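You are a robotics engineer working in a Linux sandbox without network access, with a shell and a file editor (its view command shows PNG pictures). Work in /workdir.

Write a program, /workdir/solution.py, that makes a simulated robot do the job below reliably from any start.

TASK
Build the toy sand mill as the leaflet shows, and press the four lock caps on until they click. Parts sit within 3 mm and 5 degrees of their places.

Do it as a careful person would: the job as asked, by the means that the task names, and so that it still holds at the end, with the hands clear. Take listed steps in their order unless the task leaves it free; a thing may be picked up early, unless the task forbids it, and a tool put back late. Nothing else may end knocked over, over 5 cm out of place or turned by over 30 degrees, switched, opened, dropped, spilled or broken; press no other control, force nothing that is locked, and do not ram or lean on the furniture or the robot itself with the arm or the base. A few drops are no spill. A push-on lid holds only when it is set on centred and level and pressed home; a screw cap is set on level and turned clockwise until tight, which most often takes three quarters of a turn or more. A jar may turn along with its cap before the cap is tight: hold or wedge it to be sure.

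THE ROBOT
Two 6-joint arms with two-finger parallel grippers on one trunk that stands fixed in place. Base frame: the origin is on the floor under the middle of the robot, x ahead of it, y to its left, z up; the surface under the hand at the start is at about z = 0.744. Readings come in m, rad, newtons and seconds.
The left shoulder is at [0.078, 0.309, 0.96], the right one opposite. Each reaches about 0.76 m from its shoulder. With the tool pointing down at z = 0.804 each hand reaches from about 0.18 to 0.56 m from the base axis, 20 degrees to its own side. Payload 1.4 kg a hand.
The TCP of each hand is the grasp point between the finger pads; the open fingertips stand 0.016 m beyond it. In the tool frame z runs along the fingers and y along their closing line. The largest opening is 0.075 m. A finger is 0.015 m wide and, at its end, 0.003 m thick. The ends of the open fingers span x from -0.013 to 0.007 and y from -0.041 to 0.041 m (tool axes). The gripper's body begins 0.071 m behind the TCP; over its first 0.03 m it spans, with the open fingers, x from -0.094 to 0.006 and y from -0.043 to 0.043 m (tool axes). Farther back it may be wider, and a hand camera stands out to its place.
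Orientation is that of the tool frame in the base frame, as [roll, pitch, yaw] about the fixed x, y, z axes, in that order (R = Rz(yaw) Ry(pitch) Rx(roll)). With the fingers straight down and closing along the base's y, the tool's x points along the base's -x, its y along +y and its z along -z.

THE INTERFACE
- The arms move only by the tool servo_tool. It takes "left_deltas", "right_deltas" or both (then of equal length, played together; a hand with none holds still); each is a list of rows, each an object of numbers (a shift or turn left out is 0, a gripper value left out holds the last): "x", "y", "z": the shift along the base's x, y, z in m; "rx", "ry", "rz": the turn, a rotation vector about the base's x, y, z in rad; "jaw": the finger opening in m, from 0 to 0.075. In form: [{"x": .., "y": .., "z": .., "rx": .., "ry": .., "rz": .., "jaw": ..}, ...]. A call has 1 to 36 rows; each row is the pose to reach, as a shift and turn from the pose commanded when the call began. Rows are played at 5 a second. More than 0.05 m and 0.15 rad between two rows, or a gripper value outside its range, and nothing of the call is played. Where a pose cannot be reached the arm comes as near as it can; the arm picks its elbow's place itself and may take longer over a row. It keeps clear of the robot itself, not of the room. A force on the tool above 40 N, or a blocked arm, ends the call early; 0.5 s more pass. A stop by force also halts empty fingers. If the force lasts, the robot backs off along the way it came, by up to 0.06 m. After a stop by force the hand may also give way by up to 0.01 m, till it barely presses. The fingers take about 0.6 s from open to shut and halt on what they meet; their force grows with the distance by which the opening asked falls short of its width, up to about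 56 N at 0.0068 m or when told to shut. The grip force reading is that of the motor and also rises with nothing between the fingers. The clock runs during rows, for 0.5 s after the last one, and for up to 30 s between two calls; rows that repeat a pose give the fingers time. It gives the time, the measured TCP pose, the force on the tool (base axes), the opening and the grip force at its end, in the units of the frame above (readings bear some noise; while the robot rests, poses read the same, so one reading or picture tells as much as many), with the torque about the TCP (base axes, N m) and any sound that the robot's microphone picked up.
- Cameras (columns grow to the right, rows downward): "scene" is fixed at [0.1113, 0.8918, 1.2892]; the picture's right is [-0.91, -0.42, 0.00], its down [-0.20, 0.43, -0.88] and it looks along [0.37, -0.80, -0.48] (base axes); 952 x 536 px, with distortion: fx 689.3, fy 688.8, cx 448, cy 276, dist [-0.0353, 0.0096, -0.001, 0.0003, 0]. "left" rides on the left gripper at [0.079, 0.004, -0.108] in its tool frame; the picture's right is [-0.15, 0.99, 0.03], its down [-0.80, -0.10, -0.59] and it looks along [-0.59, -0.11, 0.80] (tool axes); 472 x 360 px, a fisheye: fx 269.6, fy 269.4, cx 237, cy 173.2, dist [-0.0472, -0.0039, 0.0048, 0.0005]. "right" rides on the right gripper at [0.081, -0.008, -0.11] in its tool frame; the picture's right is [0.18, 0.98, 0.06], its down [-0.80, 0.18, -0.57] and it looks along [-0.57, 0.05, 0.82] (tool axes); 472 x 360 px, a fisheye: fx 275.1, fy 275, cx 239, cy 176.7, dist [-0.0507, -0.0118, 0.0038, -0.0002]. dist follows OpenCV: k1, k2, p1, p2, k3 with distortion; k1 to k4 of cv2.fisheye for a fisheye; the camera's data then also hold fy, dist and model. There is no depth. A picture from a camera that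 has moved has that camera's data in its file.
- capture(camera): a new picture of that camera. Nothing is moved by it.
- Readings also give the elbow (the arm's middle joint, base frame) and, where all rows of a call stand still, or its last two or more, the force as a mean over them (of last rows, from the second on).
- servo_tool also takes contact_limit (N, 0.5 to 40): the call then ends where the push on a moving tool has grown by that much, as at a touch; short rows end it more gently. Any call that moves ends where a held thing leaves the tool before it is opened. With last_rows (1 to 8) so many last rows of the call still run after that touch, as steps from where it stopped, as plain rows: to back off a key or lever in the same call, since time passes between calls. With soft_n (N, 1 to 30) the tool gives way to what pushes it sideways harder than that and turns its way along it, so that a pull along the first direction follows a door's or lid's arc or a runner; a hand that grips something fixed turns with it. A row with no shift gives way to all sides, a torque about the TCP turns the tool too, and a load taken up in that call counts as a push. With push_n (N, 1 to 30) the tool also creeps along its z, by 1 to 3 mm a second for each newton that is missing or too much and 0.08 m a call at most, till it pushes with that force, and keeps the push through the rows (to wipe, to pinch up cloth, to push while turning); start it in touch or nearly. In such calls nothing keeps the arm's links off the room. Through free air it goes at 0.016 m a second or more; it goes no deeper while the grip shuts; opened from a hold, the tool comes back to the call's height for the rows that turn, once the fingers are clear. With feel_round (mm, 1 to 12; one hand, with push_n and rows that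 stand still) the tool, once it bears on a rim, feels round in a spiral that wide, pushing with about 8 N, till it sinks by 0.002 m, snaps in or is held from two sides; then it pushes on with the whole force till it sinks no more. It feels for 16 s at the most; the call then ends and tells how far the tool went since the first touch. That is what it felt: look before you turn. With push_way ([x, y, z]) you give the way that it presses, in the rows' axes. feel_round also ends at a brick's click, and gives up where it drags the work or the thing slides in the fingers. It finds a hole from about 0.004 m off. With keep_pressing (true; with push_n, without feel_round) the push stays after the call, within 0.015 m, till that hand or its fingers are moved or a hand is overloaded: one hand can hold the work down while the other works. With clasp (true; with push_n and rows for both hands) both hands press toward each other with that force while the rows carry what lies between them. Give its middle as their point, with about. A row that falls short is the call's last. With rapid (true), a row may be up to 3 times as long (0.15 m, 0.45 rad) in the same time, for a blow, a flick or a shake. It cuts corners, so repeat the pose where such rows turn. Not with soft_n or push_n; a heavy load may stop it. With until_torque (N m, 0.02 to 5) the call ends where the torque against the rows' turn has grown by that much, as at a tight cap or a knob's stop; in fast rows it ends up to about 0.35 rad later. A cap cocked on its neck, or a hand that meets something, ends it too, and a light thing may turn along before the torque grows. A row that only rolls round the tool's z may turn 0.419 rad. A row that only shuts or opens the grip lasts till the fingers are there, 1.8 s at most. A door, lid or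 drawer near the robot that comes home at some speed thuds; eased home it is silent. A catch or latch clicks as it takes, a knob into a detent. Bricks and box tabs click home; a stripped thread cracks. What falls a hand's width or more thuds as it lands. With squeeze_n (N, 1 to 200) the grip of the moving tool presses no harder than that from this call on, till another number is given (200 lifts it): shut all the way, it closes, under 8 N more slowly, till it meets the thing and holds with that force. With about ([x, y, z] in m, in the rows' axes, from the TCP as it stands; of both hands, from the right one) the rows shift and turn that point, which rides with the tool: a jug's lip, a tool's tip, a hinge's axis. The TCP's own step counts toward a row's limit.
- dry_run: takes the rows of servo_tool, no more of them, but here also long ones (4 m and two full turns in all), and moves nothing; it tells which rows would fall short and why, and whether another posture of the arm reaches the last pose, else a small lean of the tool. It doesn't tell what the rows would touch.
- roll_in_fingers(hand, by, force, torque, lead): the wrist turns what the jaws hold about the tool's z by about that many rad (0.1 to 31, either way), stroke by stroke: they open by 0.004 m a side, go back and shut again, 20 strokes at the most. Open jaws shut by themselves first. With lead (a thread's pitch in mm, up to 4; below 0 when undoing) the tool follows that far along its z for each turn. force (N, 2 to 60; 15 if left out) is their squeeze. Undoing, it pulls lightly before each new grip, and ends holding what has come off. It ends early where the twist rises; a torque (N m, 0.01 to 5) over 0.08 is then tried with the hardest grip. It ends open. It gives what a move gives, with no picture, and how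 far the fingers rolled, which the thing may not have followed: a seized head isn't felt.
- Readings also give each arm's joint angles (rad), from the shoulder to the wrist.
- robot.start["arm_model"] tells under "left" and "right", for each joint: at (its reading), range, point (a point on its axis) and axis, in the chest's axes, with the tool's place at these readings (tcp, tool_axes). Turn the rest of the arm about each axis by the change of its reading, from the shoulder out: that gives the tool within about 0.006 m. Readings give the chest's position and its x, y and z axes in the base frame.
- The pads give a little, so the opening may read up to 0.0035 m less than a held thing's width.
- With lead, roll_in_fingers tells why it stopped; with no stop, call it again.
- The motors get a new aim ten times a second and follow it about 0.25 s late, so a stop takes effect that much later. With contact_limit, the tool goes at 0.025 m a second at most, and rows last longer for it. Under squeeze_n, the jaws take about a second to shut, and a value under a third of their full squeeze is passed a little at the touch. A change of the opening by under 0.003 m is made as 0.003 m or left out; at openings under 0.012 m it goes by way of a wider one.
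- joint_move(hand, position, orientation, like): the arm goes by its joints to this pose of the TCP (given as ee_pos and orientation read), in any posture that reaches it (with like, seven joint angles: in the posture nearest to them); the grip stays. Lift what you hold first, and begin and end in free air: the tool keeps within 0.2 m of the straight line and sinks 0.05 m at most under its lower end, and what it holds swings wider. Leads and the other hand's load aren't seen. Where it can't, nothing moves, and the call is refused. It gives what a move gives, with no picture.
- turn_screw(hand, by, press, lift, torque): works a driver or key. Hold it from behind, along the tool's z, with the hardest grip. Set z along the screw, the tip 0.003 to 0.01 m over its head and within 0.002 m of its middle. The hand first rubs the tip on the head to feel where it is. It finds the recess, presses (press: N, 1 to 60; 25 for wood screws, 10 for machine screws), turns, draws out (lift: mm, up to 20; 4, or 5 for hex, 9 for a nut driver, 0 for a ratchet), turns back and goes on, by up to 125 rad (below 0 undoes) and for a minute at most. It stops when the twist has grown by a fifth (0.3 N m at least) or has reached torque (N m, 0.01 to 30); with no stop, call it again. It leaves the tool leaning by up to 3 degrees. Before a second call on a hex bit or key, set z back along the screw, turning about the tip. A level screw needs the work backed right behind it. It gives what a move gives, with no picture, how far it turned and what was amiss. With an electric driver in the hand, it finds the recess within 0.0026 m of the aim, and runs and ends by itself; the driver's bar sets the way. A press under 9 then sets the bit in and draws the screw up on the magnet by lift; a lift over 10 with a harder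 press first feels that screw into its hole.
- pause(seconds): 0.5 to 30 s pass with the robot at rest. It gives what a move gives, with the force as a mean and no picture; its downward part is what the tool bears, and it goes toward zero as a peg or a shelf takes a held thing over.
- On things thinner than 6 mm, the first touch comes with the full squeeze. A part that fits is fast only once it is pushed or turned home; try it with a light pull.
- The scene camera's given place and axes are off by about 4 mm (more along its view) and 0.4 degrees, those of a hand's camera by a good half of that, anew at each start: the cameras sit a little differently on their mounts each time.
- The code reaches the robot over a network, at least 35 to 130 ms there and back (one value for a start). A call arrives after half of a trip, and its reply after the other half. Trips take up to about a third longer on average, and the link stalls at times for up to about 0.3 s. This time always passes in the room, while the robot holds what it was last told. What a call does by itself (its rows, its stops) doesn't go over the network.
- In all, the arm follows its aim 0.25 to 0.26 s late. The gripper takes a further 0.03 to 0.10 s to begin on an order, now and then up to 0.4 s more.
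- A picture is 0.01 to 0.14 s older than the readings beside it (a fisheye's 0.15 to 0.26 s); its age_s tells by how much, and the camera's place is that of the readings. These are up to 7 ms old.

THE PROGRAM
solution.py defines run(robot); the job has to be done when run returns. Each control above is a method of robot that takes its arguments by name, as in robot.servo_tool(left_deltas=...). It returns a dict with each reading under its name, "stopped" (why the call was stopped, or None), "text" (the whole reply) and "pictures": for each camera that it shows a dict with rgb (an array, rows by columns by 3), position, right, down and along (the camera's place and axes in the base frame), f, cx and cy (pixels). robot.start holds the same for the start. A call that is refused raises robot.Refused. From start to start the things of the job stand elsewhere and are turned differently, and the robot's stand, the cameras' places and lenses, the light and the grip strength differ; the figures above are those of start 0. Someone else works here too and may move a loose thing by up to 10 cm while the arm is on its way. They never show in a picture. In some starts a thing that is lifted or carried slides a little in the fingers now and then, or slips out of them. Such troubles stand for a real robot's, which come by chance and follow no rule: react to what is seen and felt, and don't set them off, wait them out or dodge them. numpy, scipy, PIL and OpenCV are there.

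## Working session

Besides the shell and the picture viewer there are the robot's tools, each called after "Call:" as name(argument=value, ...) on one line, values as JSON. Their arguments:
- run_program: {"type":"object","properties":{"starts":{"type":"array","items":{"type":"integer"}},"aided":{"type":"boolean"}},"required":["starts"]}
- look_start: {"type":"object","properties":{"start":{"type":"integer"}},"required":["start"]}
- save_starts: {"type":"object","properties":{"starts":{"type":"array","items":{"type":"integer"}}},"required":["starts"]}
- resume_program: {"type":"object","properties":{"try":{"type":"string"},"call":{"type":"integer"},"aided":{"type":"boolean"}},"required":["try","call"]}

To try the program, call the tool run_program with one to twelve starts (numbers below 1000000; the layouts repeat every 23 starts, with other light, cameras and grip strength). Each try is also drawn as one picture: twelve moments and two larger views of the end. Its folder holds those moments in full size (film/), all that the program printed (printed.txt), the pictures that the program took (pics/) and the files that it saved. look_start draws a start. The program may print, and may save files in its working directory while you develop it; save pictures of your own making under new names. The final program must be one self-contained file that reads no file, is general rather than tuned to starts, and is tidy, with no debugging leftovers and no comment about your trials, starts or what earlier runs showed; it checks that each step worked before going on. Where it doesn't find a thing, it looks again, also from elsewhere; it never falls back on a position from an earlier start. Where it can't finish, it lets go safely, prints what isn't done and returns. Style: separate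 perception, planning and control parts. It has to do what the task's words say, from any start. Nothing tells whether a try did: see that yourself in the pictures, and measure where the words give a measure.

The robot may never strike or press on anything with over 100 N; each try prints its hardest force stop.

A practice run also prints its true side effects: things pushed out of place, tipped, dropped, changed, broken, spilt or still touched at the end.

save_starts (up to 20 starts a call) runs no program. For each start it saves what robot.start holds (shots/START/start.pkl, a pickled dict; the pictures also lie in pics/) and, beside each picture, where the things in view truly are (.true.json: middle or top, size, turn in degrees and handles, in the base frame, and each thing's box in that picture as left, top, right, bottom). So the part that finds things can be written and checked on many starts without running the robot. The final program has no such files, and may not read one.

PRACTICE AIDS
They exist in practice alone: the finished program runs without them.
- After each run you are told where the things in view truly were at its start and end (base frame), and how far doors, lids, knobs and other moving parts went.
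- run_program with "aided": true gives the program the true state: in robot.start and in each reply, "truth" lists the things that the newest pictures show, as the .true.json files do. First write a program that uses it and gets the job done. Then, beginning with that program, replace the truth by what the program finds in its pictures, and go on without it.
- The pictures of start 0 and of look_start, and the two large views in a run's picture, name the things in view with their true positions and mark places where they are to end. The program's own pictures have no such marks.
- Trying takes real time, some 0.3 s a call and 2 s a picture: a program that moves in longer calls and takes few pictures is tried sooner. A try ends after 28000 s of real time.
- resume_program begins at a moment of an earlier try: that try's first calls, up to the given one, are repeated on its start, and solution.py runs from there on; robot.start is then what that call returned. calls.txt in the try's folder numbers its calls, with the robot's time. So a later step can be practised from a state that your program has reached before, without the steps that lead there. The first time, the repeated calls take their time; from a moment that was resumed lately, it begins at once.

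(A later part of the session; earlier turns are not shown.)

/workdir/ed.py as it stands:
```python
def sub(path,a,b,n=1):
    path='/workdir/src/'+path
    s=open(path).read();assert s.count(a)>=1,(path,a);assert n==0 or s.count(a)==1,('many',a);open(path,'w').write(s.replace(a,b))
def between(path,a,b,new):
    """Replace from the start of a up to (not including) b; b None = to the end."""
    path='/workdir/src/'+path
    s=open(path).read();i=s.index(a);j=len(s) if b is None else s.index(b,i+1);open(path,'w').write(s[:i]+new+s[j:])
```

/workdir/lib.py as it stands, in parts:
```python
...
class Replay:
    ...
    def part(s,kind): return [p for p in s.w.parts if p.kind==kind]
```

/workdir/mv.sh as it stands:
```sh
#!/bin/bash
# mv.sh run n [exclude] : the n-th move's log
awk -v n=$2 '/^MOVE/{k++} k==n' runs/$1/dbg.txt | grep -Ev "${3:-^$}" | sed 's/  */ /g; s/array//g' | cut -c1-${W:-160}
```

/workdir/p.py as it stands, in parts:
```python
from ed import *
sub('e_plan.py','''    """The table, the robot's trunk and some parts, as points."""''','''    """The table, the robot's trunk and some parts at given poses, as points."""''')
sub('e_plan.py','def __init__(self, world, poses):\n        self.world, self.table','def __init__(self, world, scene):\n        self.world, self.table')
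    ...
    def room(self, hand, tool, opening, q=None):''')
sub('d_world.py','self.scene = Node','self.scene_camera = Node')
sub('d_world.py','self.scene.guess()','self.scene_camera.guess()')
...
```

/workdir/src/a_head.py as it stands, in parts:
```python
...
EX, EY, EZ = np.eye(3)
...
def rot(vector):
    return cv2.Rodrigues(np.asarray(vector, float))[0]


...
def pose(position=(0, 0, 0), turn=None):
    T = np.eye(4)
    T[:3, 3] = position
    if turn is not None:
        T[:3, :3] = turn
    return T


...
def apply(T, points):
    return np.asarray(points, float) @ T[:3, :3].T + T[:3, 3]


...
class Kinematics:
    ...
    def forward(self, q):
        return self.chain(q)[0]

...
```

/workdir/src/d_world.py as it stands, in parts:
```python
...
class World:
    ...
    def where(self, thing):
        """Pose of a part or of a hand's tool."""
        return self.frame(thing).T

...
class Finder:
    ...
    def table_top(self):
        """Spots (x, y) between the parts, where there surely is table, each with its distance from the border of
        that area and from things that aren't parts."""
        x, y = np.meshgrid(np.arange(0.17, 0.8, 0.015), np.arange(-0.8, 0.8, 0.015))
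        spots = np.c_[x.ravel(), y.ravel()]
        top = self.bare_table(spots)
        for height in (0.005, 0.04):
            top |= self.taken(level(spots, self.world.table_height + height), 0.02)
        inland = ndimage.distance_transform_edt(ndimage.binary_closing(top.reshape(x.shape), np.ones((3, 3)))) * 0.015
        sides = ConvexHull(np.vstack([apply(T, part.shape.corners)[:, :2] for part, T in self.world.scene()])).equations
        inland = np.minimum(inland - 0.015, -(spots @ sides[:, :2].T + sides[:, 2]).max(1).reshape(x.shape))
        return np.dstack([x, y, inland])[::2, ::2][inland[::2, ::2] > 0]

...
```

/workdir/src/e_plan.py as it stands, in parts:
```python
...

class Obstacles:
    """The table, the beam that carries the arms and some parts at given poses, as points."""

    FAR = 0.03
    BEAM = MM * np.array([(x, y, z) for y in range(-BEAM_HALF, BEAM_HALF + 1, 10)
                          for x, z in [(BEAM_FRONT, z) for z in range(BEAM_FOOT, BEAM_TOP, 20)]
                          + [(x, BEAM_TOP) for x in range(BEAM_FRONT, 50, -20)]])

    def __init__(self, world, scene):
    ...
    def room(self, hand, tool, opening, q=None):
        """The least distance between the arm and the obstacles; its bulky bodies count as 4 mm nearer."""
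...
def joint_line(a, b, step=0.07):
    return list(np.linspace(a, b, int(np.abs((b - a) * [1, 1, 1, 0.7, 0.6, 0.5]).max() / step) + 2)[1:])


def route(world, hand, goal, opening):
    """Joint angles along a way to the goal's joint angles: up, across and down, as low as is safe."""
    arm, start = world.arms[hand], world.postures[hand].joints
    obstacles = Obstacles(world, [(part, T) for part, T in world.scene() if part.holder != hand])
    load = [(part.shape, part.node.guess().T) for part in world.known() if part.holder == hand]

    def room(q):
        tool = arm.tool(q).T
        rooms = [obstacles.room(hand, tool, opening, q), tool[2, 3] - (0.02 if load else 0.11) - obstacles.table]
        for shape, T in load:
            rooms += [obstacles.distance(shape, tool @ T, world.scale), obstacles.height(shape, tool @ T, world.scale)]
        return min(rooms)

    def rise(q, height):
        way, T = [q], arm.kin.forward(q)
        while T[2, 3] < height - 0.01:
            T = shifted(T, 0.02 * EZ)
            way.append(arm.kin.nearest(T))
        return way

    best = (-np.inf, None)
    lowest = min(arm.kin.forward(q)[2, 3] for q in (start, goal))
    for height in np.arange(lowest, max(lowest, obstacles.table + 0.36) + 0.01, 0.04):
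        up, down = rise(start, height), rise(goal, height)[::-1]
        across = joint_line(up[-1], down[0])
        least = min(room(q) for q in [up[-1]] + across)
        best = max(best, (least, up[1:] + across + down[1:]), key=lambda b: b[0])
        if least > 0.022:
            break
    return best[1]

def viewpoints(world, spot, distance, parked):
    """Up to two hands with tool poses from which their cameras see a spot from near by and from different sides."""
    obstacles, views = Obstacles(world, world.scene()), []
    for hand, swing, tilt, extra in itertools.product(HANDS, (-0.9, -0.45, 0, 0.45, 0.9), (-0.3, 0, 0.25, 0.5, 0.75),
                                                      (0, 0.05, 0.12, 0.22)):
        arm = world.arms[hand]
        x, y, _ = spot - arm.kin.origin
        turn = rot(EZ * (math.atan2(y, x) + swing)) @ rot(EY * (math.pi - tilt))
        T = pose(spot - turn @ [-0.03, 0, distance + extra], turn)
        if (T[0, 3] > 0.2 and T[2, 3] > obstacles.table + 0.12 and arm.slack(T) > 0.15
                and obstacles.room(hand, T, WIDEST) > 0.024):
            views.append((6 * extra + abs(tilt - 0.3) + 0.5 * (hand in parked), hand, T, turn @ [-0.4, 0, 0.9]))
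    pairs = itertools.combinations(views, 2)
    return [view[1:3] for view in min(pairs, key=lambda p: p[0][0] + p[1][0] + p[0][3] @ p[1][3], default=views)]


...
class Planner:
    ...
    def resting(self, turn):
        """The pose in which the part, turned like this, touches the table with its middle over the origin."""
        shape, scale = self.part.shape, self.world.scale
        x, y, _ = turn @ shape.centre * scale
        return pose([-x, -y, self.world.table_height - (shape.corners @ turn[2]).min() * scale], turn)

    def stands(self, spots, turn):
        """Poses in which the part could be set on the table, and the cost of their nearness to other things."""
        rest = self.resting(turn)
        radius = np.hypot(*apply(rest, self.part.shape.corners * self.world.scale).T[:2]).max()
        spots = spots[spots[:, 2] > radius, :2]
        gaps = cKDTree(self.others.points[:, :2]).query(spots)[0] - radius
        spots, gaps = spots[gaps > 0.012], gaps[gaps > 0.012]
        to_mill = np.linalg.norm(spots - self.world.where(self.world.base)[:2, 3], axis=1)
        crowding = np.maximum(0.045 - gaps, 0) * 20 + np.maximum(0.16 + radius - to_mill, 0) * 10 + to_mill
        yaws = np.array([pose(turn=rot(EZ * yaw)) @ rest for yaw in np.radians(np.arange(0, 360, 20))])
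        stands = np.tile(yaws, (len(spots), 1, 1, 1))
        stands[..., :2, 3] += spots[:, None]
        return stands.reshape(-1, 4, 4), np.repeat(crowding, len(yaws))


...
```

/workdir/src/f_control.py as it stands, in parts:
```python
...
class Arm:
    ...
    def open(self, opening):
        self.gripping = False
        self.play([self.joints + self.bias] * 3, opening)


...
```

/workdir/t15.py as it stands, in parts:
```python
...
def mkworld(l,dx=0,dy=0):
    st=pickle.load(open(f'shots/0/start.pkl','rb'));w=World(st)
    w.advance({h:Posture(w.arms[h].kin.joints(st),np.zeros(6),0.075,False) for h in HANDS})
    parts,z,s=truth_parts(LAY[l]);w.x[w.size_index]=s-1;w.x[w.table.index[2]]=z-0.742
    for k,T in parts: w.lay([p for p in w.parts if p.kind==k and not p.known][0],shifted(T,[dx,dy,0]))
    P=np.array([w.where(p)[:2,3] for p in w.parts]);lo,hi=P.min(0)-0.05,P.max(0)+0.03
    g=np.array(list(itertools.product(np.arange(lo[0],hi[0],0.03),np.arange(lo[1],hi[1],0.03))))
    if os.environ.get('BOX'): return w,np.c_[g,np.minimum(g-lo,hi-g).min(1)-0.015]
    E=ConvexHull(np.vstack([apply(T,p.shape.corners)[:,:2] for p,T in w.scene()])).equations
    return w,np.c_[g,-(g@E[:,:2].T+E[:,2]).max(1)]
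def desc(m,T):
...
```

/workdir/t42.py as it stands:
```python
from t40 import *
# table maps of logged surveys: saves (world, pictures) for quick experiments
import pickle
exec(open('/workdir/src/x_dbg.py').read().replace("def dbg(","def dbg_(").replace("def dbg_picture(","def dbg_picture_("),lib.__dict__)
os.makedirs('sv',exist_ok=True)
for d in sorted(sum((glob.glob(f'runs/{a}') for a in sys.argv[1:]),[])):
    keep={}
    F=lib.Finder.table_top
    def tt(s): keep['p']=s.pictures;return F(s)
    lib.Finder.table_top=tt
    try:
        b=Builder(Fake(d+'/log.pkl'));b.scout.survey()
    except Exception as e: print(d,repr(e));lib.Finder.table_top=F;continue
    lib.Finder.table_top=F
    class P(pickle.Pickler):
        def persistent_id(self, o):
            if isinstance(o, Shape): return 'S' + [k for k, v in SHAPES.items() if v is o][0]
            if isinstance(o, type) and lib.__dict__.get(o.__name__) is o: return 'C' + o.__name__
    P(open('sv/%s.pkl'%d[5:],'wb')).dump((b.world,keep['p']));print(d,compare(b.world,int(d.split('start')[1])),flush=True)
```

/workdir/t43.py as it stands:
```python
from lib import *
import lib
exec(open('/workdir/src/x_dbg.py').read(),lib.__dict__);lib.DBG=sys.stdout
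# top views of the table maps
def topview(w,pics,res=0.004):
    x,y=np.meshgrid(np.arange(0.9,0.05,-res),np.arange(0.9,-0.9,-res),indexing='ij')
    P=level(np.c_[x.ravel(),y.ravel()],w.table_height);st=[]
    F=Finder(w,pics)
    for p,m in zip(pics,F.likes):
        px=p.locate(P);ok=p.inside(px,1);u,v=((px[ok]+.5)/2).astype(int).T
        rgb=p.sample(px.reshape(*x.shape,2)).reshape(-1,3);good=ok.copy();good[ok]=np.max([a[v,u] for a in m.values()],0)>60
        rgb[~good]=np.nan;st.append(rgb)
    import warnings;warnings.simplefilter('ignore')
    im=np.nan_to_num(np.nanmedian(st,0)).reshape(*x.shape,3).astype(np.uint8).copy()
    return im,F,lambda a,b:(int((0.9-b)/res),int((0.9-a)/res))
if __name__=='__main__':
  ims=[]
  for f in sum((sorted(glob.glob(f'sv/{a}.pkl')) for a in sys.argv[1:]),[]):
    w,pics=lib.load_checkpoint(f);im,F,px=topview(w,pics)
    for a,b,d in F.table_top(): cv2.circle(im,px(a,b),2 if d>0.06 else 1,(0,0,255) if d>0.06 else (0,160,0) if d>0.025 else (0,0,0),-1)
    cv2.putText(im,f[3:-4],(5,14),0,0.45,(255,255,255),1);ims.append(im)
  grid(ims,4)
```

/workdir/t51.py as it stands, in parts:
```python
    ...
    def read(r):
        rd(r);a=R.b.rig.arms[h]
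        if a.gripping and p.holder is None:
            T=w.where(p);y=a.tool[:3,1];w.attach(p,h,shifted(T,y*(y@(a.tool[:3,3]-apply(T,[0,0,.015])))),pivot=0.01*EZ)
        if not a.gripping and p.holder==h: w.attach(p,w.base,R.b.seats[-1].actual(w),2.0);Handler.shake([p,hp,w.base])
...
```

```bash
cd /workdir && python3 - <<'E'
from ed import *
sub('d_world.py','''        """Spots (x, y) between the parts, where there surely is table, each with its distance from the border of
        that area and from things that aren't parts."""''','''        """Spots (x, y), each with how far it lies within what looks like table top, and how far within the area
        that the parts span, where there surely is table."""''')
sub('d_world.py','''        inland = np.minimum(inland - 0.015, -(spots @ sides[:, :2].T + sides[:, 2]).max(1).reshape(x.shape))
        return np.dstack([x, y, inland])[::2, ::2][inland[::2, ::2] > 0]''','''        within = -(spots @ sides[:, :2].T + sides[:, 2]).max(1).reshape(x.shape)
        return np.dstack([x, y, inland - 0.015, within])[::2, ::2].reshape(-1, 4)''')
between('e_plan.py','    def stands(self','        yaws = np.array([pose(turn=rot(EZ * yaw)) @ rest','''    def stands(self, spots, turn):
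        """Poses in which the part could be set on the table, and the cost of their nearness to other things and
        to where the table may end."""
        rest = self.resting(turn)
        radius = np.hypot(*apply(rest, self.part.shape.corners * self.world.scale).T[:2]).max()
        gaps = cKDTree(self.others.points[:, :2]).query(spots[:, :2])[0] - radius
        outside = np.maximum(radius - spots[:, 3], 0)
        usable = (gaps > 0.012) & (outside < 0.05) & (spots[:, 2] > radius + 0.01 * (outside > 0))
        spots, gaps, outside = spots[usable, :2], gaps[usable], outside[usable]
        to_mill = np.linalg.norm(spots - self.world.where(self.world.base)[:2, 3], axis=1)
        crowding = np.maximum(0.045 - gaps, 0) * 20 + np.maximum(0.16 + radius - to_mill, 0) * 10 + to_mill + 150 * outside
''')
between('e_plan.py','    best = (-np.inf, None)\n    lowest','def viewpoints','''    options = []
    lowest = min(arm.kin.forward(q)[2, 3] for q in (start, goal))
    for height in np.arange(lowest, max(lowest, obstacles.table + 0.36) + 0.01, 0.04):
        up, down = rise(start, height), rise(goal, height)[::-1]
        across = joint_line(up[-1], down[0])
        options.append((min(room(q) for q in [up[-1]] + across), up, across, down))
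        if options[-1][0] > TRAVEL_ROOM:
            break
    _, up, across, down = max(options, key=lambda option: option[0])
    for i, j in itertools.product(range(0, len(up) - 2, 2), range(len(across) - 1, 0, -3)) if load else ():
        slope = joint_line(up[i], across[j])
        if all(room(q) > TRAVEL_ROOM for q in slope[:1] + slope[::-1]):
            return up[1:i + 1] + slope + across[j + 1:] + down[1:]
    return up[1:] + across + down[1:]


''')
sub('e_plan.py','''up, across and down, as low as is safe."""''','''up, across and down, as low as is safe.
    With a load, the way up slopes toward the goal where there is room."""''')
sub('e_plan.py','''class Obstacles:''','''TRAVEL_ROOM = 0.022


class Obstacles:''')
s=open('t15.py').read()
s=s.replace("np.c_[g,-(g@E[:,:2].T+E[:,2]).max(1)]","np.c_[g,-(g@E[:,:2].T+E[:,2]).max(1)+0.04,-(g@E[:,:2].T+E[:,2]).max(1)]");open('t15.py','w').write(s)
s=open('t43.py').read()
s=s.replace("for a,b,d in F.table_top(): cv2","for a,b,d in [(a,b,min(d-0.01,e+0.05)) for a,b,d,e in F.table_top() if min(d-0.01,e+0.05)>0]: cv2");open('t43.py','w').write(s)
E
(python3 t42.py '014_start[23]*' > /tmp/a.txt &  python3 t42.py '014_start[45]*' 010_start11 013_start34; wait; cat /tmp/a.txt) | cut -c6-100; python3 t43.py '014*' 010_start11 013_start34 011_start13 011_start22; for n in 16 17 18 19 20; do ./mv.sh 014_start28 $n "settle|scene" | head -24; done
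```

```text
010_start11 missing [] dz 3.8 ds -0.0042 gauge 5.6mm 1.0052 worst 1.4 mm (hopper) yaw 0.7
013_start34 missing [] dz 1.1 ds 0.0058 gauge 5.2mm 0.9957 worst 1.1 mm (hopper) yaw 0.7
014_start44 missing [] dz -2.1 ds 0.0035 gauge 1.8mm 0.9978 worst 0.7 mm (tall) yaw 0.7
014_start57 missing [] dz 2.1 ds 0.0008 gauge 5.3mm 0.9997 worst 1.4 mm (hopper) yaw 1.3
014_start23 missing [] dz 0.1 ds -0.0039 gauge 1.8mm 1.0020 worst 1.0 mm (big) yaw 1.0
014_start27 missing [] dz 0.6 ds -0.0015 gauge 5.1mm 1.0002 worst 0.8 mm (short) yaw 0.4
014_start28 missing [] dz 4.8 ds 0.0010 gauge 5.5mm 1.0017 worst 0.5 mm (short) yaw 0.6
014_start30 missing [] dz -1.2 ds 0.0031 gauge 2.9mm 0.9997 worst 0.7 mm (cap) yaw 0.5
014_start34 missing [] dz 1.4 ds 0.0052 gauge 5.5mm 0.9963 worst 0.9 mm (hopper) yaw 0.7
014_start38 missing [] dz 3.2 ds -0.0032 gauge 5.7mm 1.0045 worst 0.8 mm (cap) yaw 0.6
MOVE cap right tilt 50 width 19 fit cost 3.5 [ 609.5 -163.2 738. ] -> [560.8 100.7 896.7] call 380 wall 731 cpu 75
 pic 156 right cap 32/0.96
 pic 157 right cap 29/0.67
 seen [ 6.8 7. 2.7 -0.8 -8.9 11.6]
 gap 17.4 of 18.5
 pic 158 right cap 30/0.72
 in hand [ -1. -0.1 -0.2 -0.8 -64.1 1. ] gap 17.4
 pic 160 right cap 29/0.91 base 8/1.00 tall 78/0.91
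 pic 162 right cap 29/0.72 base 37/0.97 tall 90/0.89
 seen [ 8.6 7. 12. -4. 1.3 -36.3]
 pic 164 right cap 25/0.76 base 37/1.00 tall 92/0.87
 seen [ 7.1 6. 11.8 -6.7 -7.2 -71.6]
 pic 166 right cap 29/0.89 base 39/0.74 tall 95/0.77
 seen [ 14.7 14.1 11. -38.9 38. -113.8]
 pic 168 right cap 22/0.79 base 36/0.72 tall 84/0.77
 seen [13.4 13.4 13.1 -6.7 -3.7 34.5]
 in [ 1.5 5.6 1.6 -19.6 44.8 11.4] [-6.1 -6.3 3.1]
 pic 170 right cap 24/0.90 base 21/0.00 tall 92/0.88
SETBACK the lock cap or its seat has shifted
MOVE cap right tilt 53 width 18 relay cost 3.7 [560.5 95.7 946.8] -> [440. -20. 738.1] call 427 wall 891 cpu 81
 !! 430 ['stops so far: 1, the hardest at 40 N', 'stopped in row 2 (right hand): the force on the tool passed its limit at 40 N (the readings are from after the
SETBACK stopped in row 2 (right hand): the force on the tool passed its limit at 40 N (the readings are from after the stop); the commanded pose is now the meas
 !! 431 ['stops so far: 1, the hardest at 40 N']
 !! 433 ['stops so far: 1, the hardest at 40 N']
 !! 436 ['stops so far: 1, the hardest at 40 N']
 pic 172 right cap 19/1.00
 pic 174 right cap 19/1.00
 examined cap [439. -23.8 738.2] True [437.8 -22.5 738.3] 1.0
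MOVE cap left tilt 30 width 19 fit cost 1.4 [437.8 -22.5 738.3] -> [577.7 114.2 898.1] call 438 wall 913 cpu 83
 !! 439 ['stops so far: 1, the hardest at 40 N']
 !! 440 ['stops so far: 1, the hardest at 40 N']
 !! 441 ['stops so far: 1, the hardest at 40 N']
 !! 442 ['stops so far: 1, the hardest at 40 N']
 pic 176 left cap 36/1.00
 !! 444 ['stops so far: 1, the hardest at 40 N']
 pic 177 left cap 41/1.00
 seen [-2.9 -8.2 -4.1 5. 22.4 8. ]
 !! 446 ['stops so far: 1, the hardest at 40 N']
 !! 447 ['stops so far: 1, the hardest at 40 N']
 !! 448 ['stops so far: 1, the hardest at 40 N']
 !! 449 ['stops so far: 1, the hardest at 40 N']
 !! 450 ['stops so far: 1, the hardest at 40 N']
 gap 17.5 of 18.5
 !! 451 ['stops so far: 1, the hardest at 40 N']
 pic 178 left cap 24/1.00
 in hand [ 0.4 -0. -0.4 -1.7 -38.4 0.5] gap 17.5
 !! 454 ['stops so far: 1, the hardest at 40 N']
 regain tall
 pic 180 left cap 25/0.88 base 0/0.00 tall 18/0.89
SETBACK the lock cap or its seat has shifted
MOVE cap left tilt 32 width 19 fit cost 2.2 [578.3 117.8 933.2] -> [568.8 109.8 898.2] call 456 wall 942 cpu 85
 !! 457 ['stops so far: 1, the hardest at 40 N']
 pic 182 left cap 25/1.00 base 2/1.00 tall 16/0.94
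 !! 460 ['stops so far: 1, the hardest at 40 N']
 !! 461 ['stops so far: 1, the hardest at 40 N']
 !! 462 ['stops so far: 1, the hardest at 40 N']
 !! 463 ['stops so far: 1, the hardest at 40 N']
 !! 464 ['stops so far: 1, the hardest at 40 N']
 pic 184 left cap 25/1.00 base 7/1.00 tall 2/1.00
 seen [-0.4 -0.1 6. 29.8 21.2 89.5]
 !! 467 ['stops so far: 1, the hardest at 40 N']
 !! 468 ['stops so far: 1, the hardest at 40 N']
 !! 469 ['stops so far: 1, the hardest at 40 N']
 !! 470 ['stops so far: 1, the hardest at 40 N']
 pic 186 left cap 25/1.00 base 7/0.87 tall 11/1.00
 seen [ 0.3 -1.3 -2.3 33.7 37.7 176.5]
 !! 473 ['stops so far: 1, the hardest at 40 N']
 !! 474 ['stops so far: 1, the hardest at 40 N']
 !! 475 ['stops so far: 1, the hardest at 40 N']
 !! 476 ['stops so far: 1, the hardest at 40 N']
 pic 188 left cap 25/0.96 base 6/0.92 tall 13/0.85
 seen [-3.4 -5.2 0.2 -6.4 26.7 31.1]
 !! 479 ['stops so far: 1, the hardest at 40 N']
 !! 480 ['stops so far: 1, the hardest at 40 N']
MOVE cap right tilt 38 width 19 fit cost 2.5 [ 673.9 -154.5 739.2] -> [505.7 83.2 897.8] call 582 wall 1210 cpu 92
 !! 583 ['stops so far: 1, the hardest at 40 N']
 !! 584 ['stops so far: 1, the hardest at 40 N']
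 !! 585 ['stops so far: 1, the hardest at 40 N']
 !! 586 ['stops so far: 1, the hardest at 40 N']
 pic 224 right cap 34/1.00
 !! 588 ['stops so far: 1, the hardest at 40 N']
 pic 225 right cap 28/1.00
 seen [ 19.1 -7.1 3.9 7.4 -84.1 -20.2]
SETBACK the fingers don't get to the lock cap
 !! 590 ['stops so far: 1, the hardest at 40 N']
```

View /workdir/v/a.jpg

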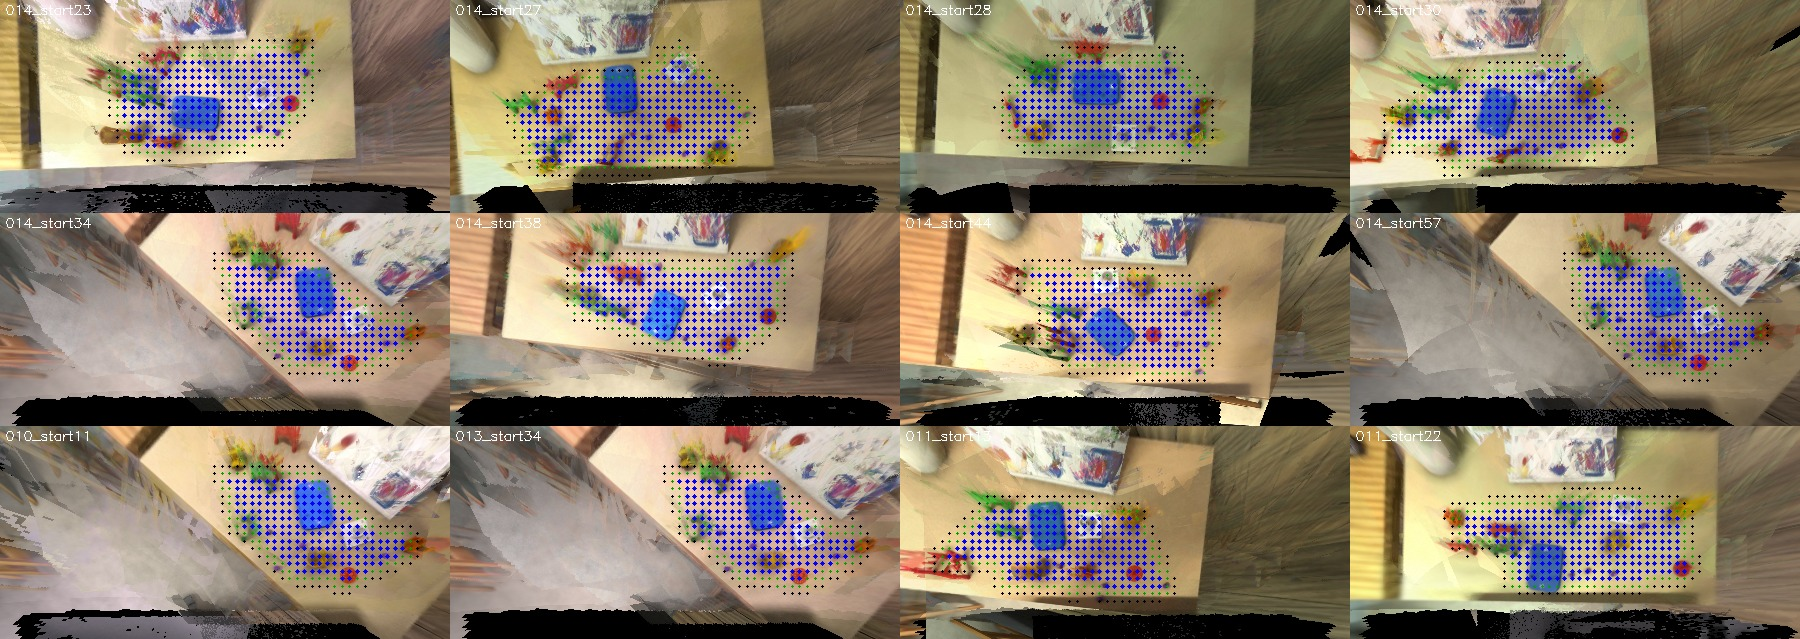

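```bash
cd /workdir; ls; wc -l src/*; cat mk.sh; ls -d runs/* tries/* 2>/dev/null | tail -20
```

```text
__pycache__
att.py
bak
cal.pkl
cal.py
d.sh
dev.py
dims.json
ed.py
g.py
gz.py
kin.pkl
layouts.pkl
lib.py
mk.sh
mv.sh
o1
o2
o3
o4
p.py
pics
plot.py
runs
shots
solution.py
src
st.py
start0
sv
t1.py
t10.py
t11.py
t12.py
t13.py
t14.py
t15.py
t16.py
t17.py
t18.py
t19.py
t2.py
t20.py
t21.py
t22.py
t23.py
t24.py
t25.py
t26.py
t27.py
t28.py
t29.py
t3.py
t30.py
t31.py
t32.py
t33.py
t34.py
t35.py
t36.py
t37.py
t38.py
t39.py
t4.py
t40.py
t41.py
t42.py
t43.py
t44.py
t45.py
t46.py
t47.py
t48.py
t49.py
t5.py
t50.py
t51.py
t52.py
t6.py
t7.py
t8.py
t9.py
tools.py
v
   174 src/a_head.py
   192 src/b_shapes.py
    97 src/b_shapes_dev.py
   211 src/c_vis_dev.py
   305 src/c_vision.py
   731 src/d_world.py
    19 src/e0.py
    39 src/e1.py
    27 src/e2.py
    51 src/e3.py
   539 src/e_plan.py
   164 src/f_control.py
   476 src/g_task.py
     6 src/h_run.py
    36 src/x_dbg.py
    26 src/x_log.py
    14 src/x_run.py
  3107 total
#!/bin/bash
# mk.sh dev-tail : builds a dev solution
cat $(ls src/[a-h]_*.py | grep -v dev) src/x_log.py "$@" > solution.py && python3 -m py_compile solution.py
runs/012_start16
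runs/012_start18
runs/012_start22
runs/012_start40
runs/013_start23
runs/013_start24
runs/013_start25
runs/013_start31
runs/013_start34
runs/013_start39
runs/013_start40
runs/013_start63
runs/014_start23
runs/014_start27
runs/014_start28
runs/014_start30
runs/014_start34
runs/014_start38
runs/014_start44
runs/014_start57
```

```bash
cd /workdir; cat src/g_task.py
```

```text
# ======================================================================================
# The job: looking around
# ======================================================================================

class Scout:
    """Takes the cameras where they are needed, with one arm over the table at a time."""

    # Azimuth toward the robot's middle, reach, tilt and height of the tool.
    SURVEY = ((0.1, 0.26, 0.1, 0.24), (0.75, 0.28, 0.15, 0.24), (0.65, 0.42, 0.6, 0.24), (0.1, 0.4, 0.6, 0.24),
              (-0.5, 0.38, 0.5, 0.24))
    SEARCH = [(azimuth, reach, tilt, 0.29) for azimuth in (-1.0, -0.45, 0.1, 0.65, 1.1)
              for reach, tilt in ((0.22, 0.2), (0.44, 0.65))][:-1]
    PARKED = (-1.8, 0.185, 0.25, 0.3)

    def __init__(self, rig):
        self.rig, self.world = rig, rig.world
        self.parked, self.absences = set(), collections.Counter()

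    def lookout(self, hand, azimuth, reach, tilt, height):
        yaw = rot(EZ * azimuth * (-1 if hand == "left" else 1))
        position = self.rig.arms[hand].kin.origin * [1, 1, 0] + yaw @ [reach, 0, self.world.table_height + height]
        return pose(position, yaw @ rot(EY * (math.pi - tilt)))

    def go(self, hand, lookout):
        arm = self.rig.arms[hand]
        arm.travel_to(arm.kin.inverse(self.lookout(hand, *lookout)), WIDEST)

    def park(self, hand):
        if hand not in self.parked:
            self.go(hand, self.PARKED)
            self.parked.add(hand)

    def take_arm(self, hand):
        self.park(HANDS[hand == "left"])
        self.parked.discard(hand)
        return self.rig.arms[hand]

    def snap_from(self, hand, lookout):
        self.take_arm(hand)
        self.go(hand, lookout)
        return self.rig.snap(hand)

    def near_views(self, spot, distance):
        """A hand's picture of a spot and one of the scene; then the same from another side."""
        for hand, T in viewpoints(self.world, spot, distance, self.parked):
            self.take_arm(hand).travel(T, WIDEST)
            yield [self.rig.snap(hand), self.rig.snap("scene")]

    def survey(self):
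        """Map the parts and calibrate the arms. Gives the spots of the table top."""
        world, rig = self.world, self.rig
        pictures = list(rig.first_pictures)
        for lookouts in (self.SURVEY, self.SEARCH):
            pictures += [self.snap_from(hand, lookout) for hand in HANDS for lookout in lookouts]
            self.park(HANDS[-1])
            pictures.insert(0, rig.snap("scene"))
            make_map(world, pictures)
            for picture in pictures: dbg_picture(rig, picture, [])  # dev
            dbg("missing", [p.kind for p in world.parts if not p.known], "scale %.4f" % world.scale)  # dev
            if world.base.known:
                return Finder(world, pictures).table_top()
        raise Setback("the mill base isn't to be seen")

    def watch(self, cameras, parts):
        """Update the world from new pictures, and make sure that these parts are there."""
        pictures = [self.rig.snap(camera) for camera in cameras]
        lost = next(track(self.world, pictures, parts), None)
        for picture in pictures: dbg_picture(self.rig, picture, parts)  # dev
        for part, (count, share) in pictures[0].matches.items():
            if part.holder is None and not part.built and count >= 20:
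                self.absences[part] = (self.absences[part] + 1) * (share < 0.15)
                part.known = self.absences[part] < 2
                if not part.known: dbg("   ABSENT", part.kind)  # dev
        if lost is not None:
            lost.known = False
            raise Setback(f"the {NAMES[lost.kind]} isn't where it was")

    def review(self, parts):
        """Look from two sides at where these parts were last. Gives those that aren't there."""
        world, verdicts = self.world, {part: [None if part.known else False] for part in parts}
        watched = [part for part in parts if part is world.base or not part.known]
        for part in watched:
            part.known = True
        spots = np.array([world.where(part)[:3, 3] for part in parts])
        for pictures in self.near_views((spots.mean(0) + spots[spots[:, 2].argmax()]) / 2 + 0.01 * EZ, 0.15):
            list(track(world, pictures, watched))
            for picture in pictures: dbg_picture(self.rig, picture, parts)  # dev
            for part in parts:
                verdicts[part].append(shown(pictures, part))
        return [part for part in parts if False in verdicts[part] and True not in verdicts[part]]

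    def examine(self, part, spot, pictures):
        """Look for a part near a spot on the table, on whichever side it lies. Adds to the pictures."""
        near = [picture for pair in self.near_views(np.r_[spot[:2], self.world.table_height], 0.13) for picture in pair]
        for picture in near:
            self.world.observe(picture)
        pictures += near
        T = Finder(self.world, near[:3] or pictures).find(part, LEANS[part.kind], 0.62)
        if T is not None:
            self.world.lay(part, T)
            for picture in near:
                self.world.observe(picture, [part])
        for picture in near: dbg_picture(self.rig, picture, [part])  # dev
        dbg("   examined", part.kind, spot * 1000, part.known, self.world.where(part)[:3, 3] * 1000, round(self.world.where(part)[2, 2], 2))  # dev

    def search(self, part):
        """Look for a lost part from ever more places, beginning where it last was."""
        world, pictures = self.world, [self.rig.snap("scene")]
        world.observe(pictures[0])
        examined = [world.where(part)[:3, 3]]

        def detour(hand, lookout):
            aim = apply(self.lookout(hand, *lookout), [-0.05, 0, 0.3])
            return np.linalg.norm((aim - examined[0])[:2]) + 0.15 * (hand in self.parked)

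        self.examine(part, examined[0], pictures)
        lookouts, self.absences[part] = list(itertools.product(HANDS, self.SEARCH)), 0
        while lookouts:
            T = world.where(part) if part.known else Finder(world, pictures).find(part, LEANS[part.kind], 0.55)
            if T is not None and np.linalg.norm((examined - T[:3, 3])[:, :2], axis=1).min() > 0.08 and len(examined) < 5:
                part.known = False
                examined.append(T[:3, 3])
                self.examine(part, T[:3, 3], pictures)
            if part.known:
                return
            lookouts.sort(key=lambda choice: -detour(*choice))
            pictures.append(self.snap_from(*lookouts.pop()))
            world.observe(pictures[-1])
            dbg_picture(self.rig, pictures[-1], [])  # dev


# ======================================================================================
# The job: handling one part
# ======================================================================================

class Handler:
    """Picks up, slides, sets down and fits parts, and checks each of these."""

    EMPTY_GAP, DRAG_FORCE, LEE = 0.0004, 5.0, 0.0006
    DITHER = np.array([(0, 0, 0), (0, 0, 0), (0, 1, 0), (0, -1, 0), (1, 0, 0), (-1, 0, 0)]) * 0.0012
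    FORCES = {"cap": (6, 14, 22, 30, 36), "short": (5, 10), "tall": (5, 10), "deck": (4, 8), "big": (3,), "small": (3,)}
    PADS = 0.01 * EZ

    def __init__(self, rig, scout):
        self.rig, self.world, self.scout = rig, rig.world, scout
        self.low_arm, self.picked_at = None, None

    def reach_for(self, arm, part, hold):
        """Bring the fingers to a hold, guided by the hand's camera."""
        target = lambda lift: self.world.where(part) @ shifted(hold.T, lift * hold.way)
        planned = target(0)
        arm.travel(target(0.045), hold.opening(PICK_SLACK))
        self.scout.watch([arm.hand], [part])
        if apart(target(0), planned) > 0.008:
            raise Setback(f"the {NAMES[part.kind]} has moved")
        self.low_arm = arm
        arm.glide(target(0.002))
        self.scout.watch([arm.hand], [part])
        dbg("   seen", arm.miss(target(0), self.PADS) * 1000)  # dev
        if np.linalg.norm(arm.miss(target(0), self.PADS)[:3]) > 0.012:
            raise Setback(f"the fingers don't get to the {NAMES[part.kind]}")
        arm.settle(target(0), self.PADS, np.array([1, 1, 1.3, 0.04, 0.04, 0.03]), 0.0016)

    def grasp(self, arm, part, hold):
        self.picked_at = arm.tool
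        arm.grip()
        dbg("   gap %.1f of %.1f" % (arm.gap * 1000, hold.width * 1000))  # dev
        if arm.gap < self.EMPTY_GAP or abs(arm.gap + PAD_GIVE - hold.width) > 0.004:
            part.known = False
            raise Setback(f"the fingers missed the {NAMES[part.kind]}")

    def pick(self, arm, part, hold):
        self.reach_for(arm, part, hold)
        aimed = self.world.where(part) @ hold.T
        self.grasp(arm, part, hold)
        across = arm.tool[:3, 1]
        centred = shifted(aimed, across * (across @ (arm.tool - aimed)[:3, 3]))
        self.world.attach(part, arm.hand, centred @ inverse(hold.seated), pivot=self.PADS)
        self.rise(0.03)
        before = part.node.guess().T  # dev
        self.scout.watch([arm.hand, "scene"], [part])
        dbg("   in hand", difference(part.node.guess().T, before) * 1000, "gap %.1f" % (arm.gap * 1000))  # dev
        if apart(inverse(part.node.guess().T), hold.seated) > 0.009:
            raise Setback(f"the {NAMES[part.kind]} has shifted in the fingers")

    def slide(self, arm, part, hold, goal):
        """Move a part over the table, gripped or hooked."""
        world = self.world
        self.reach_for(arm, part, hold)
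        if hold.width:
            self.grasp(arm, part, hold)
        in_hand = inverse(arm.tool) @ world.where(part)
        arm.glide(goal @ inverse(in_hand), 0.004, free=False, force=0 if hold.width else self.DRAG_FORCE)
        world.lay(part, pose((arm.tool @ in_hand)[:3, 3], goal[:3, :3]), 4.0)
        if hold.width:
            arm.open(hold.opening(RELEASE_SLACK))
        self.rise()
        self.scout.watch([arm.hand, "scene"], [part])
        dbg("   slid", difference(world.where(part), goal) * 1000)  # dev

    def lower_and_open(self, arm, T):
        if np.linalg.norm((T - arm.tool)[:3, 3]) > 0.01:
            arm.travel(shifted(T, 0.025 * EZ))
            self.low_arm = arm
            arm.glide(T, 0.005, free=False)
        self.low_arm = arm
        arm.open(arm.gap + PAD_GIVE + RELEASE_SLACK)

    def set_down(self, arm, part, goal):
        """A part that is let go leaning tips by itself, and has to be found anew."""
        world = self.world
        self.lower_and_open(arm, shifted(goal @ inverse(part.node.guess().T), -0.001 * EZ))
        world.lay(part, pose(world.where(part)[:3, 3], goal[:3, :3]))
        part.known = lean_of(part.kind, goal) < 0.05
        self.rise()
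        if part.known:
            self.scout.watch([arm.hand], [part])

    def fit(self, arm, part, seat, turn):
        """Put the held part into its seat and let go. Tells whether it went in."""
        world = self.world
        watched = [part, world.base] + [below.part for below, _ in seat.anchors]
        watch = lambda: self.scout.watch([arm.hand, "scene"], watched)
        target = lambda offset: seat.actual(world) @ pose(offset) @ turn @ inverse(part.node.guess().T)
        arm.travel(target((seat.entry + 0.025) * EZ))
        planned = target(0 * EZ)
        for dither in self.DITHER:
            watch()
            if apart(target(0 * EZ), planned) > 0.008:
                raise Setback(f"the {NAMES[part.kind]} or its seat has shifted")
            self.low_arm = arm
            aim = dither + self.lee(arm, part) @ seat.actual(world)[:3, :3]
            arm.glide(target(aim + (seat.entry + 0.004) * EZ))
            self.line_up(arm, part, lambda: target(aim + (seat.entry + 0.003) * EZ), watch)
            if (self.push_in(arm, part, seat, target(aim)) if part.kind in self.FORCES else
                    self.ease_in(arm, part, seat, target, aim, watch)):
                break
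            arm.glide(shifted(arm.tool, 0.018 * EZ), free=False)
            self.shake(watched)
        else:
            return False
        T = world.where(part)
        if part.kind == "cap":
            seat.fill(part)
            T = seat.actual(world)
        world.attach(part, world.base, T, 2.0)
        self.shake(watched)
        arm.open(arm.gap + PAD_GIVE + RELEASE_SLACK)
        self.rise()
        watch()
        dbg("   RESULT", difference(world.where(part), seat.nominal(world) @ turn) * 1000, np.array(seat.offset(world, part)) * [1000, 1000, 57.3]); dbg_truth(self, part)  # dev
        return True

    def lee(self, arm, part):
        """A part that lands on a pin is pushed the way that the arm yields, so it's aimed a little to the other side."""
        return -self.LEE * (part.kind in PINNED) * unit(arm.yielding(part.node.guess().T[:3, 3]) * [1, 1, 0])

    @staticmethod
    def gauge(part, height):
        """The held part's place on the tool, and how much its misses along and about each axis matter."""
        return part.node.guess().T[:3, 3], np.array([1, 1, height, 0.03, 0.03, 0.005 if part.kind in ROUND else 0.04])

    def line_up(self, arm, part, target, watch, free=True):
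        """Correct the held part's pose until the cameras agree that it's right."""
        focus, weights = self.gauge(part, 0.3 if free else 0.5)
        for _ in range(4):
            arm.settle(target(), focus, weights, 0.0009, free)
            watch()
            dbg("   seen", arm.miss(target(), focus) * 1000)  # dev
            if np.linalg.norm(arm.miss(target(), focus) * weights) < 0.0012:
                break

    def push_in(self, arm, part, seat, home):
        """Lower the part and press. Tells whether it went home: a cap must click."""
        (focus, weights), clicks = self.gauge(part, 0.3), self.rig.clicks
        arm.nudge(home, focus, weights, free=False)
        dbg("   in", arm.miss(home, focus) * 1000, arm.force)  # dev
        height = lambda: -arm.miss(home, focus)[2]
        clicked = lambda: part.kind == "cap" and self.rig.clicks > clicks
        for force in self.FORCES[part.kind]:
            astray = np.linalg.norm(arm.miss(home, focus)[:2]) > 0.004
            if clicked() or astray or (force > 6 and height() > seat.entry - 0.003):
                return clicked()
            arm.press(force, focus, np.clip(height(), 0, 0.004))
            dbg("   push", force, arm.miss(home, focus) * 1000, arm.force)  # dev
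            if part.kind != "cap" and height() < 0.002:
                break
        return clicked() if part.kind == "cap" else height() < 0.0035

    def ease_in(self, arm, part, seat, target, aim, watch):
        """Lower a part that has play in its seat, and centre it just before it bears. Tells whether it is down."""
        focus, weights = self.gauge(part, 0.3)
        height = lambda: -arm.miss(target(aim), focus)[2]
        arm.nudge(target(aim + 0.001 * EZ), focus, weights, free=False)
        dbg("   in", arm.miss(target(aim), focus) * 1000, arm.force)  # dev
        if height() < 0.7 * seat.entry:
            self.line_up(arm, part, lambda: target(seat.centring(self.world) + 0.001 * EZ), watch, free=False)
        return height() < 0.003

    @staticmethod
    def shake(parts):
        """Parts that have touched each other may have moved a little."""
        for part in set(parts):
            part.node.loosen(part.play() * (0.25 if part.holder is None else 0.5))

    def rise(self, height=0.04):
        """Lift the hand that is down at the work, if there is one."""
        arm, self.low_arm = self.low_arm, None
        if arm is not None:
            arm.glide(shifted(arm.tool, height * EZ), free=False)

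    def put_back(self):
        """Let go of what a hand holds, at the place that it was taken from."""
        for hand, arm in self.rig.arms.items():
            if arm.gripping:
                self.lower_and_open(arm, self.picked_at if arm.gap > self.EMPTY_GAP else arm.tool)
            for part in self.world.parts:
                if part.holder == hand:
                    self.world.lose(part)
        self.rise()

    def recover(self, seat):
        """After a setback: get clear of the work, and keep only a grip that is known to be good."""
        world = self.world
        for part in [part for part in world.parts if part.holder in HANDS]:
            arm = self.rig.arms[part.holder]
            if arm.gripping and arm.gap > self.EMPTY_GAP:
                self.rise()
                if part.known:
                    return
            elif part.kind == seat.kind and np.linalg.norm((seat.actual(world) - world.where(part))[:2, 3]) < 0.02:
                world.attach(part, world.base, seat.actual(world), 3.0)
                part.known = False
        self.put_back()


# ======================================================================================
# The job: building the mill
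# ======================================================================================

class Builder:
    """Works through the leaflet, one checked move at a time."""

    MOST_ROUNDS, MOST_SETBACKS = 110, 10

    def __init__(self, robot):
        self.rig = Rig(robot)
        self.world, self.scout = self.rig.world, Scout(self.rig)
        self.handler, self.seats = Handler(self.rig, self.scout), leaflet(self.world.base)
        self.foreman, self.regrip, self.inspected = None, False, False
        self.setbacks, self.vain_searches = collections.Counter(), collections.Counter()

    def open_seat(self):
        return next((seat for seat in self.seats if seat.part is None), None)

    def mill(self):
        return [part for part in self.world.parts if self.world.base in (part, part.holder)]

    def attempt(self, action, *arguments):
        try:
            action(*arguments)
            return True
        except (Setback, self.rig.robot.Refused) as setback:
            print("Setback:", setback)
            dbg("SETBACK", setback)  # dev
            return False

    def build(self):
        for _ in range(self.MOST_ROUNDS):
            seat = self.open_seat()
            if self.inspected or self.setbacks[seat] >= self.MOST_SETBACKS:
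                return
            self.setbacks[seat] += not self.attempt(self.work_toward, seat)

    def work_toward(self, seat):
        """Do the one thing that is due to get this seat filled, or with none left, to be sure of the mill."""
        self.handler.recover(seat)
        dbg_checkpoint(self)  # dev
        if self.foreman is None:
            self.foreman = Foreman(self.world, self.seats, self.scout.survey())
        elif seat is None or not all(part.known for part in self.mill()):
            self.inspect()
        elif self.missing(seat):
            self.search(self.missing(seat)[0])
        else:
            move, self.regrip = self.foreman.next_move(seat, self.regrip), False
            if move is None:
                self.handler.put_back()
                self.doubt(seat.kind)
                raise Setback(f"no way is seen to fit a {NAMES[seat.kind]}")
            dbg_move(self, move)  # dev
            try:
                self.carry_out(move, seat)
            except Setback:
                move.part.mishaps[move.hand].append(self.world.where(move.hand))
                raise

    def missing(self, seat):
        """Lost parts that are worth a search now: once when they get lost, and again when their turn comes."""
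        busy = any(self.world.held(hand) for hand in HANDS)
        return [part for part in self.world.parts
                if not (part.known or busy) and self.vain_searches[part] < 1 + (part.kind == seat.kind)]

    def search(self, part):
        self.scout.search(part)
        self.vain_searches[part] = 0 if part.known else self.vain_searches[part] + 1

    def doubt(self, kind):
        """Have the loose parts of this kind looked at again."""
        for part in self.world.known():
            part.known = part.built or part.kind != kind

    def carry_out(self, move, seat):
        handler, part, turn = self.handler, move.part, inverse(seat.actual(self.world)) @ move.goal
        arm = self.scout.take_arm(move.hand)
        if move.action == "slide":
            handler.slide(arm, part, move.hold, move.goal)
            return
        if part.holder != move.hand:
            handler.pick(arm, part, move.hold)
        if move.action == "relay":
            handler.set_down(arm, part, move.goal)
        elif not handler.fit(arm, part, seat, turn):
            self.regrip = True
            raise Setback(f"the {NAMES[part.kind]} doesn't go in")
        elif self.accepts(seat, part):
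            seat.fill(part)
        elif not part.built:
            part.known = False
            raise Setback(f"the {NAMES[part.kind]} doesn't seem to sit right")

    def accepts(self, seat, part):
        """Whether a part sits right. The hopper has play and carries the sieve, so it gets some tries to be central."""
        central = seat.kind != "hopper" or self.setbacks[seat] > 2 or seat.offset(self.world, part)[0] < 0.002
        return central and seat.holds(self.world, part)

    def inspect(self):
        """Look the mill over. A part is taken to be gone only if nothing holds it down."""
        world = self.world
        self.handler.put_back()
        gone = self.scout.review(self.mill())
        dbg("   INSPECT gone", [p.kind for p in gone], [(s.kind, np.array(s.offset(world, s.part)) * [1000, 1000, 57.3]) for s in self.seats if s.part])  # dev
        if world.base in gone:
            world.base.known = False
            self.scout.search(world.base)
            raise Setback("the mill base has moved")
        due = self.open_seat()
        for seat in reversed(self.seats):
            held_down = seat.kind == "cap" or any(other.part and other.spot[2] > seat.spot[2] for other in self.seats)
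            if seat.part and not held_down and (seat.part in gone or not seat.holds(world, seat.part)):
                seat.part.built, seat.part = False, None
        for part in [part for part in self.mill() if not part.built]:
            if part in gone:
                world.lose(part)
            elif due is self.open_seat() and due.kind == part.kind != "cap" and self.accepts(due, part):
                due.fill(part)
        self.inspected = self.open_seat() is None

    def finish(self):
        """Let go, take the hands clear, and tell how things stand."""
        def clear_away():
            self.handler.recover(self.open_seat())
            self.handler.put_back()
            for hand in HANDS:
                self.scout.park(hand)

        any(self.attempt(clear_away) for _ in range(3))
        undone = [NAMES[seat.kind] for seat in self.seats if seat.part is None]
        doubtful = [NAMES[seat.kind] for seat in self.seats
                    if seat.part and seat.kind not in PINNED and not seat.holds(self.world, seat.part)]
        print("Not fitted: " + ", ".join(undone) if undone else "The sand mill is built, and all four caps clicked.")
        if doubtful:
            print("May not sit exactly in place: " + ", ".join(doubtful))
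        dbg("NOT DONE" if undone else "DONE", undone, doubtful)  # dev
```

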